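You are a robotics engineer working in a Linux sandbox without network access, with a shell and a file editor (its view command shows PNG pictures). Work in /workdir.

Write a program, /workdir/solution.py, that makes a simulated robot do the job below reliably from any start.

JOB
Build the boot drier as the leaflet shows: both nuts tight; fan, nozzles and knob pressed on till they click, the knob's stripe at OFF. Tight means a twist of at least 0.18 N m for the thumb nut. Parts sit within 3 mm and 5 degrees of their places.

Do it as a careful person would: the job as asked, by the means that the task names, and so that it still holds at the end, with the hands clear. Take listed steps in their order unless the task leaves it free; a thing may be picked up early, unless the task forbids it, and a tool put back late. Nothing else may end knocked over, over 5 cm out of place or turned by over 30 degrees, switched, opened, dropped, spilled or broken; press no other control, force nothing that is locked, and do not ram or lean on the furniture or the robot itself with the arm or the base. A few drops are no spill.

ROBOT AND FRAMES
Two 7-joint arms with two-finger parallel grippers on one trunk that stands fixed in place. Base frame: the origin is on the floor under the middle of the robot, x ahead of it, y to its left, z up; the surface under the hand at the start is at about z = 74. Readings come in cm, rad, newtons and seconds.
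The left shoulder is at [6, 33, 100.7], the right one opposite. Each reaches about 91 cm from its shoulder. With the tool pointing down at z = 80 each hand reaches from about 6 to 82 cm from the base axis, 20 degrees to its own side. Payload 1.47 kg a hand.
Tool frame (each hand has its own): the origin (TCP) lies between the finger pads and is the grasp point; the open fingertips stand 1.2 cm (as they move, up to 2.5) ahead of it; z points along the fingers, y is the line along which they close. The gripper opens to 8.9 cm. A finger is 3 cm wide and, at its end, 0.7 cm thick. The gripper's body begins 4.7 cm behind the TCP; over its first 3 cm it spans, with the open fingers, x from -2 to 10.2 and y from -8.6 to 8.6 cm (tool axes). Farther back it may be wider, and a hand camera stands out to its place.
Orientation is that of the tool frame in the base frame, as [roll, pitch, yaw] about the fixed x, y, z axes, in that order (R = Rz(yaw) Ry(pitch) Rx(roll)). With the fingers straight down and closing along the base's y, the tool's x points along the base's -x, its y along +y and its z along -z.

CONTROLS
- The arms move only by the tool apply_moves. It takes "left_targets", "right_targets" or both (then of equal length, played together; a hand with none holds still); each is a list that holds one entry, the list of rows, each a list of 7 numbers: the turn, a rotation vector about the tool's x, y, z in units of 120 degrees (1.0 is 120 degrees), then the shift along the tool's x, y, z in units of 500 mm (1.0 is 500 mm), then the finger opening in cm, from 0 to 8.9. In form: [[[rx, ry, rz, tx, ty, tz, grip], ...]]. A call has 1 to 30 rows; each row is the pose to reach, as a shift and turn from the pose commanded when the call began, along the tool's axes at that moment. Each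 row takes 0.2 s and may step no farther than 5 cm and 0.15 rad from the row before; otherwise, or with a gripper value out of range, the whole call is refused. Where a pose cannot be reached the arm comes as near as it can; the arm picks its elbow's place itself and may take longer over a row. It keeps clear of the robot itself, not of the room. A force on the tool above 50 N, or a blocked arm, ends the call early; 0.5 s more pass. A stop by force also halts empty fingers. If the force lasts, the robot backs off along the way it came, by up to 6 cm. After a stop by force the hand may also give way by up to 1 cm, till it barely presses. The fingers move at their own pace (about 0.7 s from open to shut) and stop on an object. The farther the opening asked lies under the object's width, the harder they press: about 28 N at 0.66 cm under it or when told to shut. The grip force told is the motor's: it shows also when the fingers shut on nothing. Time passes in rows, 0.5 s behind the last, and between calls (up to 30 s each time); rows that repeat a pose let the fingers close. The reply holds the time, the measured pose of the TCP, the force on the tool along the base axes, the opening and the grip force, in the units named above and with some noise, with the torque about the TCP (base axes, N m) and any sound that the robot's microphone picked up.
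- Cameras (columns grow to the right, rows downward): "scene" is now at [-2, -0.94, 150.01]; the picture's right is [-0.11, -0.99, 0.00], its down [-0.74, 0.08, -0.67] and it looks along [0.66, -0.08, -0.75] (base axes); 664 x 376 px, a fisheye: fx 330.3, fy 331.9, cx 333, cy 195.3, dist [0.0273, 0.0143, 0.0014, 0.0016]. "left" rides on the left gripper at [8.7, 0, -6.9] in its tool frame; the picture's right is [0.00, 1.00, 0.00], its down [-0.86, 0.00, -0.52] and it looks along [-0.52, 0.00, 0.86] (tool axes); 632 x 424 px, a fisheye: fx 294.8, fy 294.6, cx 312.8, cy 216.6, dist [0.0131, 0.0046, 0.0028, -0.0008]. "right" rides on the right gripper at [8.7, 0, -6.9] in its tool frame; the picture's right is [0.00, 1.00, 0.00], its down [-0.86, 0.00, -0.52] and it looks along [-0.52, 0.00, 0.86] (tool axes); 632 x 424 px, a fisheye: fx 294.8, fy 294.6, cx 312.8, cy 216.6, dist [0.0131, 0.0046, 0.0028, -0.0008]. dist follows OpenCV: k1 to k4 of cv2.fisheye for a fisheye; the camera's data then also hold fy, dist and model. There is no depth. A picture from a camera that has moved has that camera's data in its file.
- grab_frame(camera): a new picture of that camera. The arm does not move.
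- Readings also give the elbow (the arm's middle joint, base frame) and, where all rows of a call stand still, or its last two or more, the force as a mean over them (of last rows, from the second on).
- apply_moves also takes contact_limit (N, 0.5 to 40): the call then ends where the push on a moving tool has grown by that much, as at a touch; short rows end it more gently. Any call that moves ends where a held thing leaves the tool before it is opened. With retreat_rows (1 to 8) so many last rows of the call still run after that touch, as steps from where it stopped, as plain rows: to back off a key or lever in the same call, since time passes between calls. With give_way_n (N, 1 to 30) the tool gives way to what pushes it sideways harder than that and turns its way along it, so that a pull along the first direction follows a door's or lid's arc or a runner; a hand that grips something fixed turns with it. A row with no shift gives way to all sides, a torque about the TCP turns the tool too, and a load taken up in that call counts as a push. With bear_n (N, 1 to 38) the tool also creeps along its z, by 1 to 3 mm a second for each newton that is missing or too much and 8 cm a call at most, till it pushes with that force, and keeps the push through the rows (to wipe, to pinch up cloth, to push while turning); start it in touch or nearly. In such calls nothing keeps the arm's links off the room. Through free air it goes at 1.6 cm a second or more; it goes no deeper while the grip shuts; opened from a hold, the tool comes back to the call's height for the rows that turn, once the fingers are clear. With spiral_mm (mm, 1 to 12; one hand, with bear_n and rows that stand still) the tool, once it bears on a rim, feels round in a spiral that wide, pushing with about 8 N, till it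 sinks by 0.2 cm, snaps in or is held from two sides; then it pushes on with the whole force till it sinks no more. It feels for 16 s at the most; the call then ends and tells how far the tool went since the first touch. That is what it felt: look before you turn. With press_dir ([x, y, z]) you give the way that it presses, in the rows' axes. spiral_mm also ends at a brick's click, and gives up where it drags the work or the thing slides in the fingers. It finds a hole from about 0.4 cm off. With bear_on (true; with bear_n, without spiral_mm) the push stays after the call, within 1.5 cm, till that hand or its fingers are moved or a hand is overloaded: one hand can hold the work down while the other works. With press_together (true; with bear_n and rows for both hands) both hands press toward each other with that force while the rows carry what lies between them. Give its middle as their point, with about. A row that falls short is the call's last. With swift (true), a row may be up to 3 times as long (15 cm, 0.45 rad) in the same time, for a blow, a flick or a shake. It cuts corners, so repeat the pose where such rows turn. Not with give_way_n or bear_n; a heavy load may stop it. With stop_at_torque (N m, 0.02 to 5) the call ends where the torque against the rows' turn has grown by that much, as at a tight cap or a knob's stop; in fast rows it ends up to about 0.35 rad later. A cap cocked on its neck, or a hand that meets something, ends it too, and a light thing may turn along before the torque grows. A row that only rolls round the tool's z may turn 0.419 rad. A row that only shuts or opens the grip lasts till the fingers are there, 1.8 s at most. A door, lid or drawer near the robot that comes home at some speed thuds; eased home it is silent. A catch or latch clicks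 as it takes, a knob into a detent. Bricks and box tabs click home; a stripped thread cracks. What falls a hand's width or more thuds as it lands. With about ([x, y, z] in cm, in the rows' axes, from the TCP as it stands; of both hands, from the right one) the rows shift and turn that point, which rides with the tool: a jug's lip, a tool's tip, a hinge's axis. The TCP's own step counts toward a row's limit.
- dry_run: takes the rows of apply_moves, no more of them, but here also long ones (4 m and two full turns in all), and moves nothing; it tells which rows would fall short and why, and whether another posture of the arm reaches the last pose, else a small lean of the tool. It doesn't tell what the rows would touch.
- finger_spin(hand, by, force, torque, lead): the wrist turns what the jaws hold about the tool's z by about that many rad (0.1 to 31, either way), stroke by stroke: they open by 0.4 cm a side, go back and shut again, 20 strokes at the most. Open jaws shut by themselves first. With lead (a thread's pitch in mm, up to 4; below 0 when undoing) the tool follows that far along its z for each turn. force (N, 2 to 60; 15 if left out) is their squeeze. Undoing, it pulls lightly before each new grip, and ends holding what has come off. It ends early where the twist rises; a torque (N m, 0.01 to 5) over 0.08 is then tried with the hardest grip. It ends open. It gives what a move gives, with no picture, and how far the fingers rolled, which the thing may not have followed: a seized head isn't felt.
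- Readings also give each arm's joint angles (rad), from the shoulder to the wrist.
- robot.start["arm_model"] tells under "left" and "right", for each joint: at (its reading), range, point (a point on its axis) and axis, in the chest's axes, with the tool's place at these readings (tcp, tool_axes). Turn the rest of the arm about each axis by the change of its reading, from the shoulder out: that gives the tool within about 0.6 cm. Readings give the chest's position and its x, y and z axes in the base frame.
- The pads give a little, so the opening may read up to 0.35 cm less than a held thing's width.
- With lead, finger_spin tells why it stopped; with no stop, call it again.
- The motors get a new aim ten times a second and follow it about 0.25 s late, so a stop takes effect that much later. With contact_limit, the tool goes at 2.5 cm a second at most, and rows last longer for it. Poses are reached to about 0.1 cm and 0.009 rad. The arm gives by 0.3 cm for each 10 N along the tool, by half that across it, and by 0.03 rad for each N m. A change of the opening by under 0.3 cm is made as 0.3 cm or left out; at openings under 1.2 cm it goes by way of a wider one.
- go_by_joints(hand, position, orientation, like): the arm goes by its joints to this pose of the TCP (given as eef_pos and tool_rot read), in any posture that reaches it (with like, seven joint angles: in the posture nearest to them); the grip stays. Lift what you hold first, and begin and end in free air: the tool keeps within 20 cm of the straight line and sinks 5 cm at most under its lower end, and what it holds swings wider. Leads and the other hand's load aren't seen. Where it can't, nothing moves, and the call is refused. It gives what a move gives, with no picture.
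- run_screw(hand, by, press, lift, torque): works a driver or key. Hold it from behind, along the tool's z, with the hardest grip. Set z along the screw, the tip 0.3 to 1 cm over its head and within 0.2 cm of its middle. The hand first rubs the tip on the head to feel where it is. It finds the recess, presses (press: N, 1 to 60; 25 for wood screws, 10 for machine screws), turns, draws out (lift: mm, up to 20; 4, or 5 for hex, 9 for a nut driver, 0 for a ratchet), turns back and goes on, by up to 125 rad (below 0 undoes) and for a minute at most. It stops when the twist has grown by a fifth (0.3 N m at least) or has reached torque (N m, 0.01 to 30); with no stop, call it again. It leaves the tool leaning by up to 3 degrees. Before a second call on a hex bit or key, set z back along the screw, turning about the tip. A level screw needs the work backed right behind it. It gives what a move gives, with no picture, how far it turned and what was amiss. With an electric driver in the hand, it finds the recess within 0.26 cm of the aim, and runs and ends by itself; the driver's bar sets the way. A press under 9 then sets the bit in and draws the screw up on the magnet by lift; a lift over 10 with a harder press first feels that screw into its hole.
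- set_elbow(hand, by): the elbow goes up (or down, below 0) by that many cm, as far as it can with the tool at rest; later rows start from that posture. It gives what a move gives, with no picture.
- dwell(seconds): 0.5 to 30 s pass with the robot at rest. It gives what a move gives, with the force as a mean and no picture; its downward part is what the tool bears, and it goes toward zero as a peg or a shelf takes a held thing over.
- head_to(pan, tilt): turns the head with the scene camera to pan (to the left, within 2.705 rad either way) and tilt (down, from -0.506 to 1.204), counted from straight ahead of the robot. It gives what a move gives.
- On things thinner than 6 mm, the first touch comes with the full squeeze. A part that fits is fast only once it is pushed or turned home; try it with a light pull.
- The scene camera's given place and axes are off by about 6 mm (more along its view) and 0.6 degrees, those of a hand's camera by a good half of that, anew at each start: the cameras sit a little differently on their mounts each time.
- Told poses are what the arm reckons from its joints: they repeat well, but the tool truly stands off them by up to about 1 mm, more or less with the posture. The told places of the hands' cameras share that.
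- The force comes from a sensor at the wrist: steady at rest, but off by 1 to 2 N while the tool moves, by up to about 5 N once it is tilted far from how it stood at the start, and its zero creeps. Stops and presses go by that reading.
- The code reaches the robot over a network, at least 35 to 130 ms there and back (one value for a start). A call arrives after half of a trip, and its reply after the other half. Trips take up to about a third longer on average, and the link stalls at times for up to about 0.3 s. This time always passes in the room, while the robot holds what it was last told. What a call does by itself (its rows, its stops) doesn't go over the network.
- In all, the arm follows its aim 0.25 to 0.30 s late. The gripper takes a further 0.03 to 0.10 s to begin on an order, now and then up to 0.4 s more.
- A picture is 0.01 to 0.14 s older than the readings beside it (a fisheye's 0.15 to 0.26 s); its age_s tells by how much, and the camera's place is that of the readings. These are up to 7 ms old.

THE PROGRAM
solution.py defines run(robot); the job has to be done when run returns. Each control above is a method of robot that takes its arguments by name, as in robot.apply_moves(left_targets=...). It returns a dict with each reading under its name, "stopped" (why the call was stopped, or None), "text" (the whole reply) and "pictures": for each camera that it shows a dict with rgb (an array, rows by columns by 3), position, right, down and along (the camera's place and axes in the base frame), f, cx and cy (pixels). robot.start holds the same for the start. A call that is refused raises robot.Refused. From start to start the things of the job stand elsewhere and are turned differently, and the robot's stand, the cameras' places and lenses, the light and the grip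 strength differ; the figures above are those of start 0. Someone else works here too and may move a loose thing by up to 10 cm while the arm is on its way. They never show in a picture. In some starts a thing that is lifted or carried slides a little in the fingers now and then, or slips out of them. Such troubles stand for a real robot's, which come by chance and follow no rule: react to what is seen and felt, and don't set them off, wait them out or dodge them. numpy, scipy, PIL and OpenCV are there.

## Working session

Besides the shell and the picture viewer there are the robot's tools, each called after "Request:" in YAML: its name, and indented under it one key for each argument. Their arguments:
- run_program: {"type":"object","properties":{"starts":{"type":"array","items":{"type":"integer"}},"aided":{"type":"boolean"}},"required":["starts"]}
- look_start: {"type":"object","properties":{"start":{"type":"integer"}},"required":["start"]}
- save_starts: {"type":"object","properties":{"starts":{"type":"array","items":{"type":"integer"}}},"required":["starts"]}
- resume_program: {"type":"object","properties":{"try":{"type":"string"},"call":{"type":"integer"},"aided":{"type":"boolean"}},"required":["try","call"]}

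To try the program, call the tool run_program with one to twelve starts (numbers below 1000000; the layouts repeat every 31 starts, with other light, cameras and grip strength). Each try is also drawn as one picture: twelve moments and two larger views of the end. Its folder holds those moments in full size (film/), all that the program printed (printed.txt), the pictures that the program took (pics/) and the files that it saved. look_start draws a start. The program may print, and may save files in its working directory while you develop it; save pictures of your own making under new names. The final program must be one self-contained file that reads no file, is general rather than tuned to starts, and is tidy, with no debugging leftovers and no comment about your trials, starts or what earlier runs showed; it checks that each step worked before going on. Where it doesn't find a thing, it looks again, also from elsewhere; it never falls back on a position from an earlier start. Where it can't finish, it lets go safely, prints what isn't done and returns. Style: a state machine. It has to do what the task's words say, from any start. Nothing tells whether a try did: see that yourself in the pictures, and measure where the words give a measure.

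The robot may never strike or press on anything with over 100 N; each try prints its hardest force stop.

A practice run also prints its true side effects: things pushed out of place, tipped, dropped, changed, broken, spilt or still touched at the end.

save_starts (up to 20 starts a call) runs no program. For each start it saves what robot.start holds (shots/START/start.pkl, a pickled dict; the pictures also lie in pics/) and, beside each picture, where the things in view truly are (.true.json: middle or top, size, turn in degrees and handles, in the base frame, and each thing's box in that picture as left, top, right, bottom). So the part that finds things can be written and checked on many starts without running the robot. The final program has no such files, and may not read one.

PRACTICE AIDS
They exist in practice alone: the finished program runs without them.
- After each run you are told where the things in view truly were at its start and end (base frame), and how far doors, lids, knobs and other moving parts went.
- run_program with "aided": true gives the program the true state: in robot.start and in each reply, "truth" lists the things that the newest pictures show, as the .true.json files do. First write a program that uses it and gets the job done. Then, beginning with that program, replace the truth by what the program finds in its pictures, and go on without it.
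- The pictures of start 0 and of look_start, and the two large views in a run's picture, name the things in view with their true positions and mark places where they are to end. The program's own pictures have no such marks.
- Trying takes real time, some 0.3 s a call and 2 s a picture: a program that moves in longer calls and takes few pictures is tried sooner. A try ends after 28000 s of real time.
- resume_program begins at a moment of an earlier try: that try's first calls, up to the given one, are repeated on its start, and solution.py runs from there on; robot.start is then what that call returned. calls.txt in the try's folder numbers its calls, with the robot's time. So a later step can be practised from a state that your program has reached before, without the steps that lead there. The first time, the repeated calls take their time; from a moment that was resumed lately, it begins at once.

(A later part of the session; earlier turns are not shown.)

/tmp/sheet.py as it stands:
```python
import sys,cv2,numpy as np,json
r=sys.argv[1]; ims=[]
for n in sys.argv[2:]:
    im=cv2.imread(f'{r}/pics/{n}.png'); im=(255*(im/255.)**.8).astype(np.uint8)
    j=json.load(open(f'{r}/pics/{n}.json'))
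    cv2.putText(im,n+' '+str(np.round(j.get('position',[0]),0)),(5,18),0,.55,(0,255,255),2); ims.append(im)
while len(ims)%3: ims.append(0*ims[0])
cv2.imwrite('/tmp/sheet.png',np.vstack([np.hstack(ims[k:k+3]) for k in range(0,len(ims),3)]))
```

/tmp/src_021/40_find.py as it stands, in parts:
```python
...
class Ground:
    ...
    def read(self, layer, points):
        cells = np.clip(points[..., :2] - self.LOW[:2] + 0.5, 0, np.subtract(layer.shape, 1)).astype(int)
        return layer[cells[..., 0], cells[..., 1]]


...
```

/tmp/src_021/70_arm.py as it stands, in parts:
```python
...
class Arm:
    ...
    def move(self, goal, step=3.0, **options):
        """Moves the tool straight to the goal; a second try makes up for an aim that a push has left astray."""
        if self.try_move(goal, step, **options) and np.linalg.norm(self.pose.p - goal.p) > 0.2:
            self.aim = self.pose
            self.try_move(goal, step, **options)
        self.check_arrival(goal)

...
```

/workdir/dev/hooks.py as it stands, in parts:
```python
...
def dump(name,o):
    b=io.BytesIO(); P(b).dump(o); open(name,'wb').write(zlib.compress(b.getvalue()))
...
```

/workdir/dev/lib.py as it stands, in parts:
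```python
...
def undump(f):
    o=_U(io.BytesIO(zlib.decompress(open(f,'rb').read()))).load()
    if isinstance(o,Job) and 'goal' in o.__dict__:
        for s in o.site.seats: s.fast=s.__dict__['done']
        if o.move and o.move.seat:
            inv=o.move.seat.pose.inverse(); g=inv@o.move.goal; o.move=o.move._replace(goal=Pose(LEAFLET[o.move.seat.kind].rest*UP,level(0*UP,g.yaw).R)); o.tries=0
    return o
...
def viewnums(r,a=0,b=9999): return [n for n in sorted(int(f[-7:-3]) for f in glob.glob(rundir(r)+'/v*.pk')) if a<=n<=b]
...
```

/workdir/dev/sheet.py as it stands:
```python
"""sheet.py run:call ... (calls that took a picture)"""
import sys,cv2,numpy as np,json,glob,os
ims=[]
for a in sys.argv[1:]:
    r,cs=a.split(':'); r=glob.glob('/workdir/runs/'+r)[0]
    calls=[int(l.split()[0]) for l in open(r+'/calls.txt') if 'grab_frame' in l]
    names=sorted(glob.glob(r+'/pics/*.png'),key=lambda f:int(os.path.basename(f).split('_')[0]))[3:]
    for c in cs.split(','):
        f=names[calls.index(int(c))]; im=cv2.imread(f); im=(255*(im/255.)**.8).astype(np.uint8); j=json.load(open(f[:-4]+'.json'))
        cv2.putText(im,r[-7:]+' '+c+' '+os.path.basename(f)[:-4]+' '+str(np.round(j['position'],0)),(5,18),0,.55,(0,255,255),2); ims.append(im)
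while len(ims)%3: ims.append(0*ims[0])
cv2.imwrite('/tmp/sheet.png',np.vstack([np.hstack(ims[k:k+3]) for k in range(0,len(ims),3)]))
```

View /tmp/sheet.png

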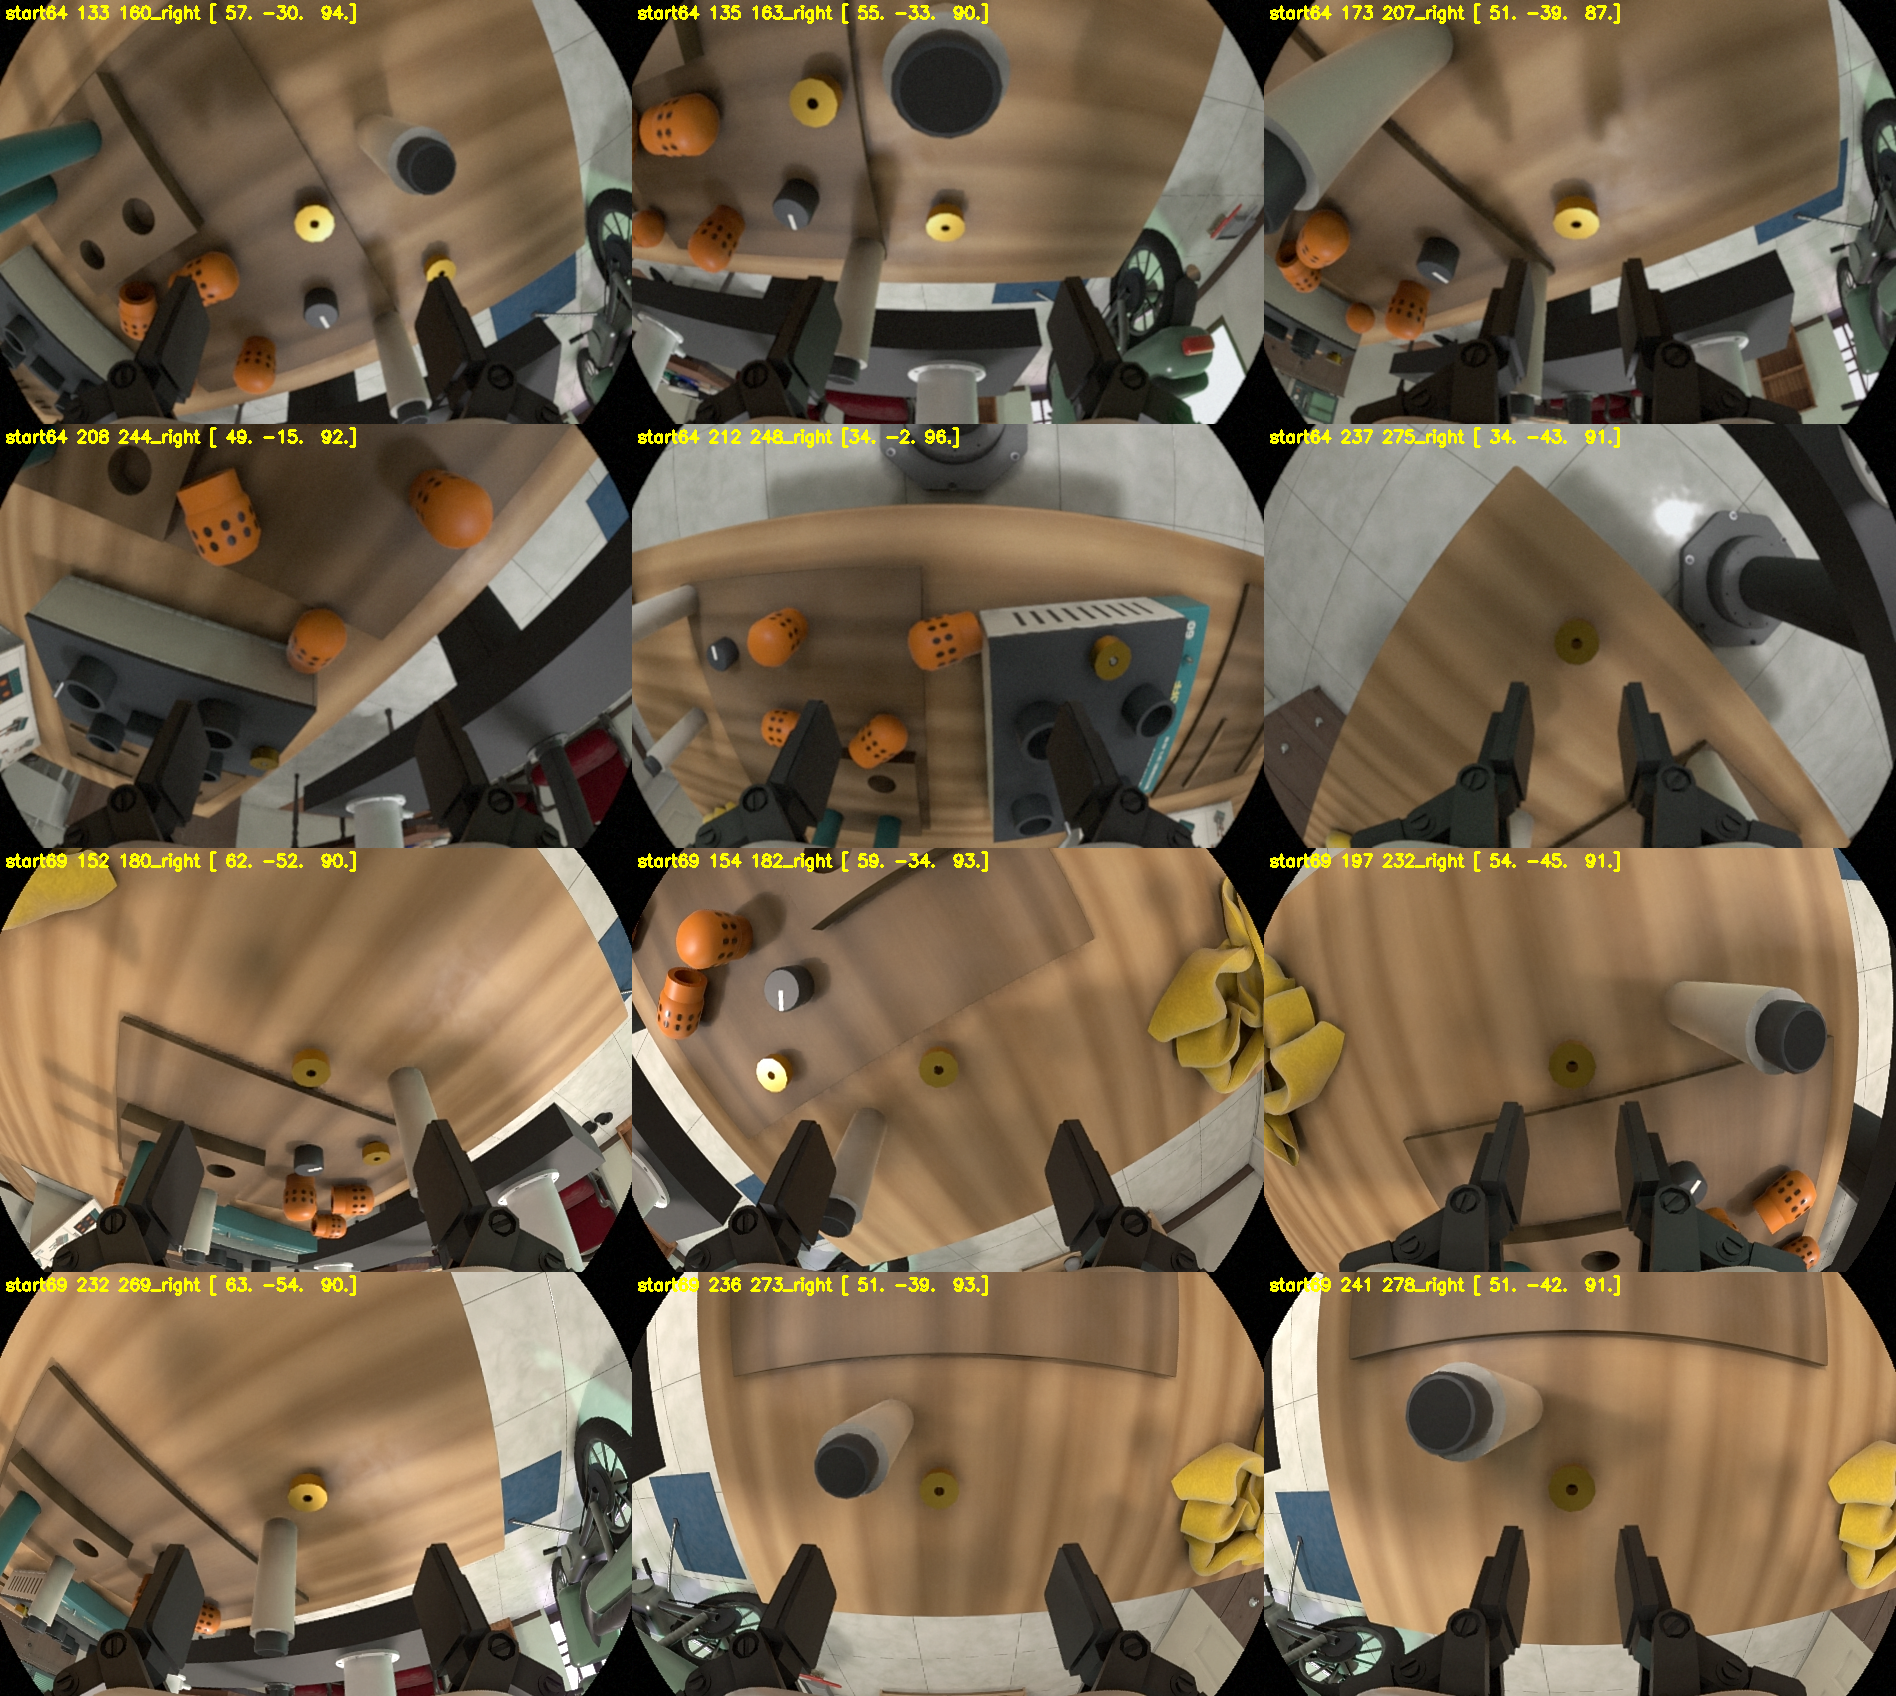

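```bash
cd /workdir; python3 dev/sheet.py 021_start64:410,412,456,489,491,493,522,528,536,571,578,586
```

```text
(no output)
```

View /tmp/sheet.png

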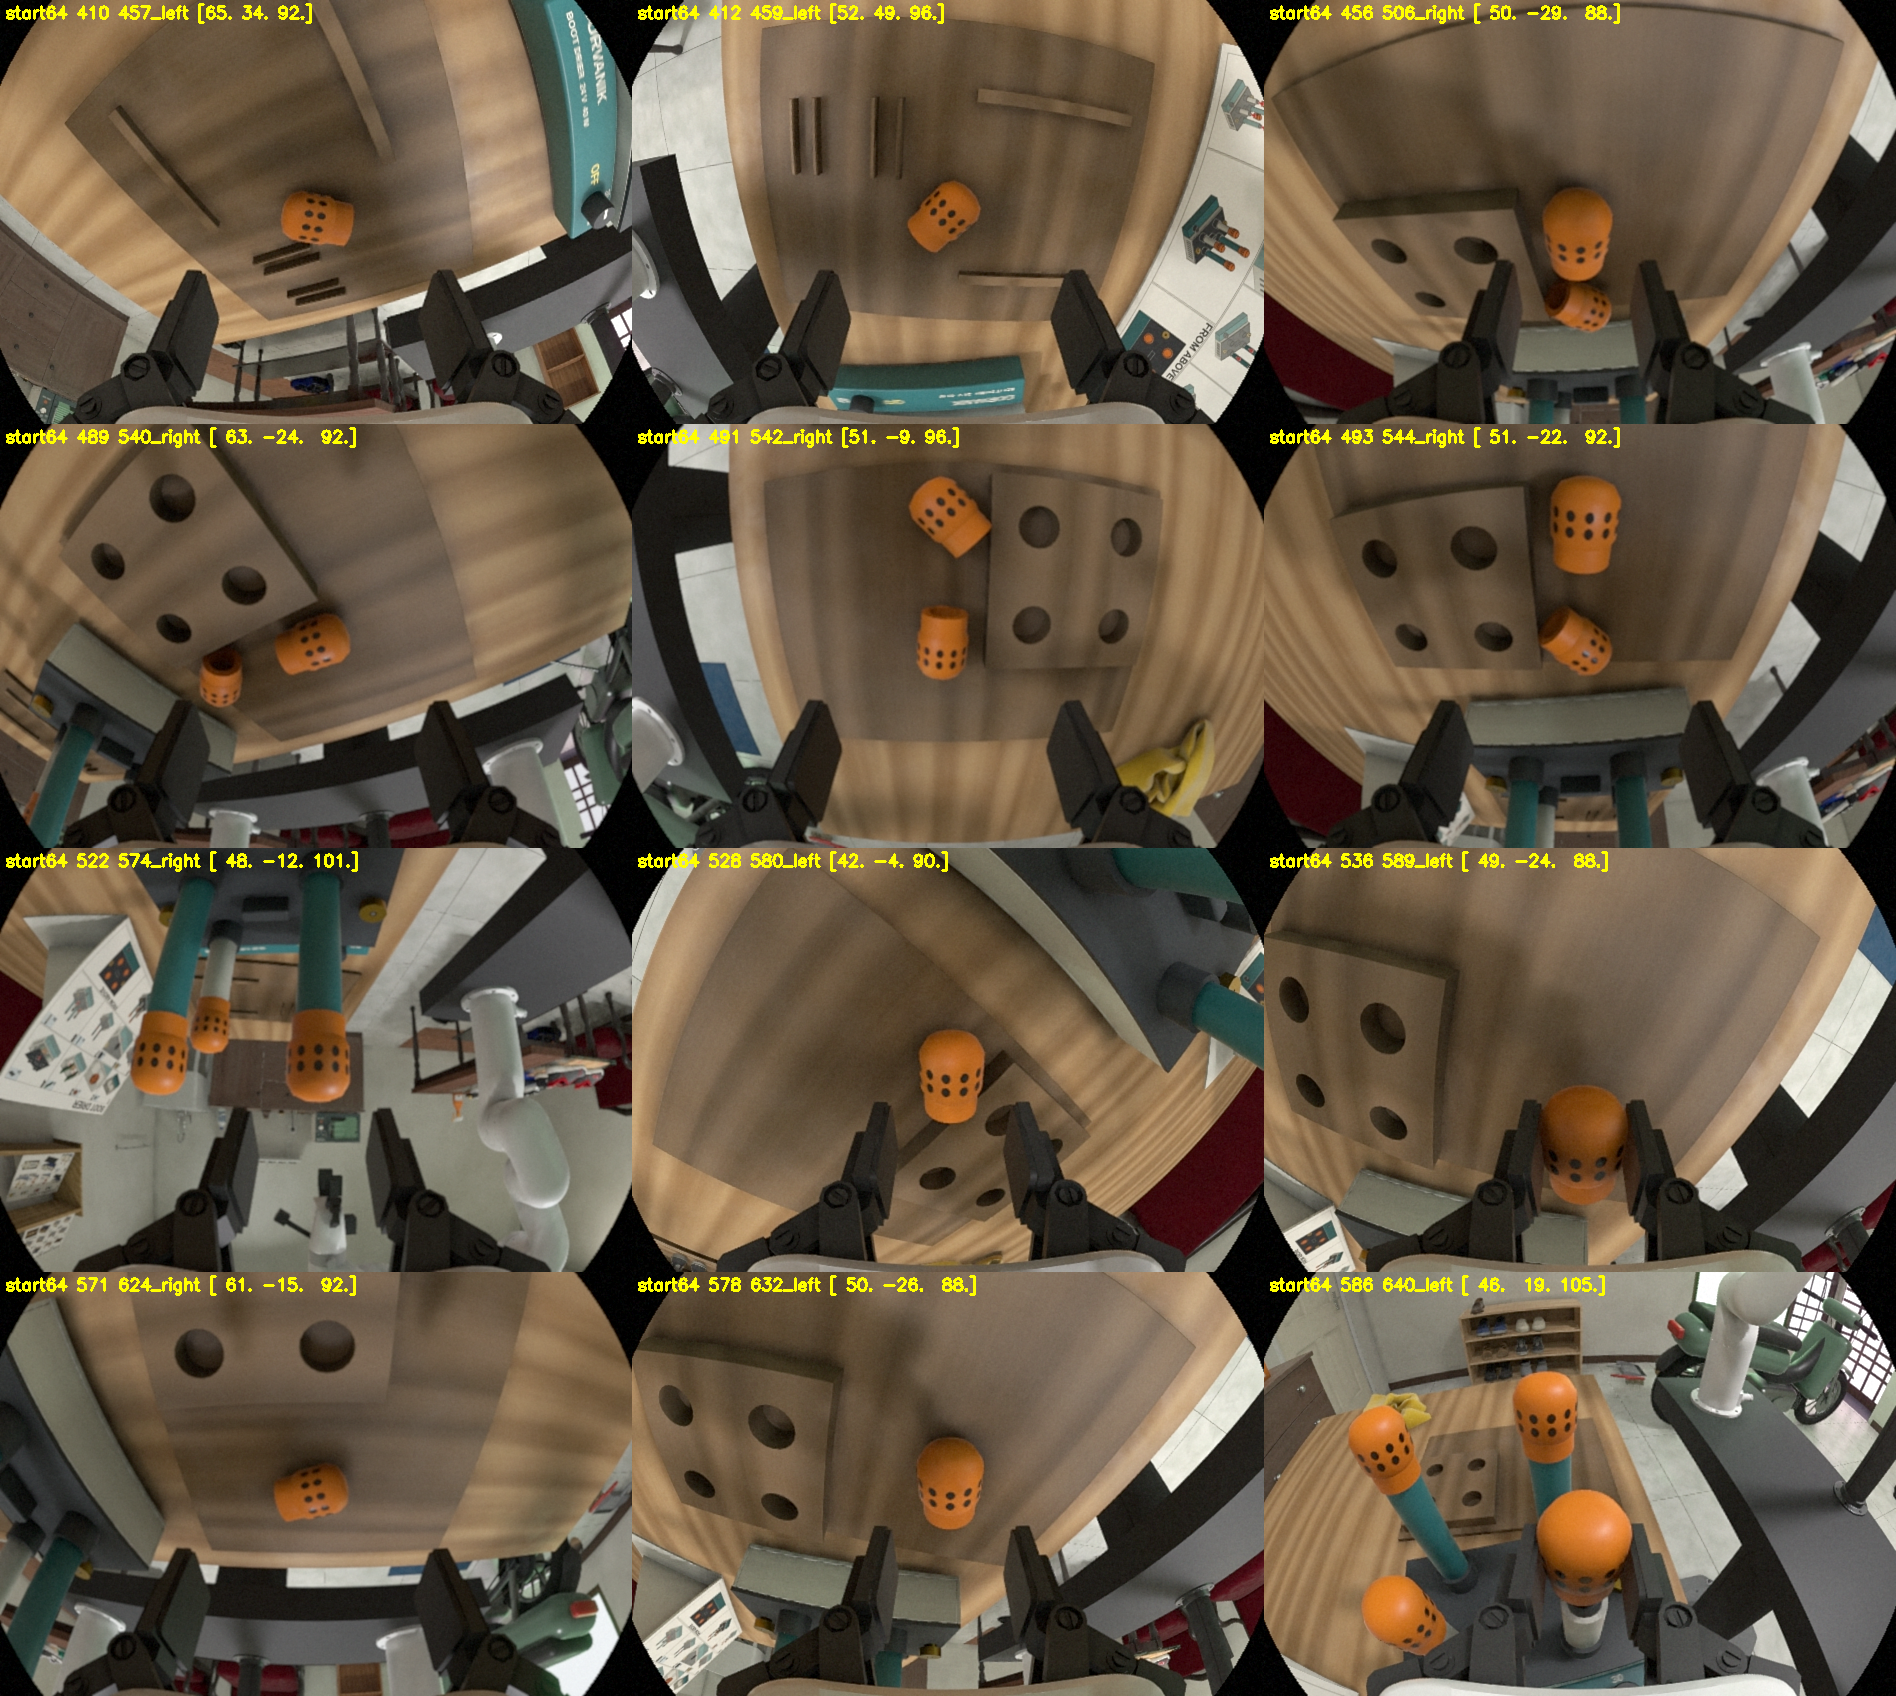

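```bash
cd /workdir; cat > /tmp/b.py <<'EOF'
exec(open('/workdir/dev/lib.py').read())
exec(open('/workdir/dev/reg.py').read().split("mode=")[0].split("read())\n")[1])
import collections
C=collections.defaultdict(list); cases=[]
for r in sorted(glob.glob('/workdir/runs/01[5-9]*')+glob.glob('/workdir/runs/020*')):
    S=sorted(glob.glob(r+'/s[01]*.pk')); calls=sorted({int(os.path.basename(f)[1:5]) for f in S})
    for f in S:
        if not f.endswith('carry.pk'): continue
        c=int(os.path.basename(f)[1:5]); nxt=min([x for x in calls if x>c]+[9999]); ns=viewnums(r,c+1,nxt)
        if not ns: continue
        try: j=undump(f)
        except Exception as e: continue
        d=undump(f'{r}/v{ns[0]:04d}.pk'); C[j.arm.part.kind].append(round(d['opening']-j.move.hold.width,2)); cases.append((j.arm.part.kind,r,f,ns))
for k,v in C.items(): print(k,len(v),np.percentile(v,[0,10,50,90,100]))
pickle.dump(cases,open('/tmp/cases.pk','wb'))
EOF
time python3 /tmp/b.py
```

```text
fan 40 [-0.07 -0.06 -0.02  0.02  0.03]
filter 109 [-0.01 -0.01  0.    0.04  0.09]
cover 37 [0.09 0.09 0.1  0.11 0.11]
nut 75 [-0.07 -0.06  0.01  0.06  0.07]
nozzle 189 [-0.17 -0.12 -0.07  0.    0.04]
knob 39 [0.   0.05 0.07 0.09 0.11]
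long tube 87 [-0.11 -0.06 -0.02  0.02  0.03]
short tube 76 [-0.11 -0.07 -0.03  0.01  0.03]
real	0m2.766s
user	0m2.080s
sys	0m0.244s
```

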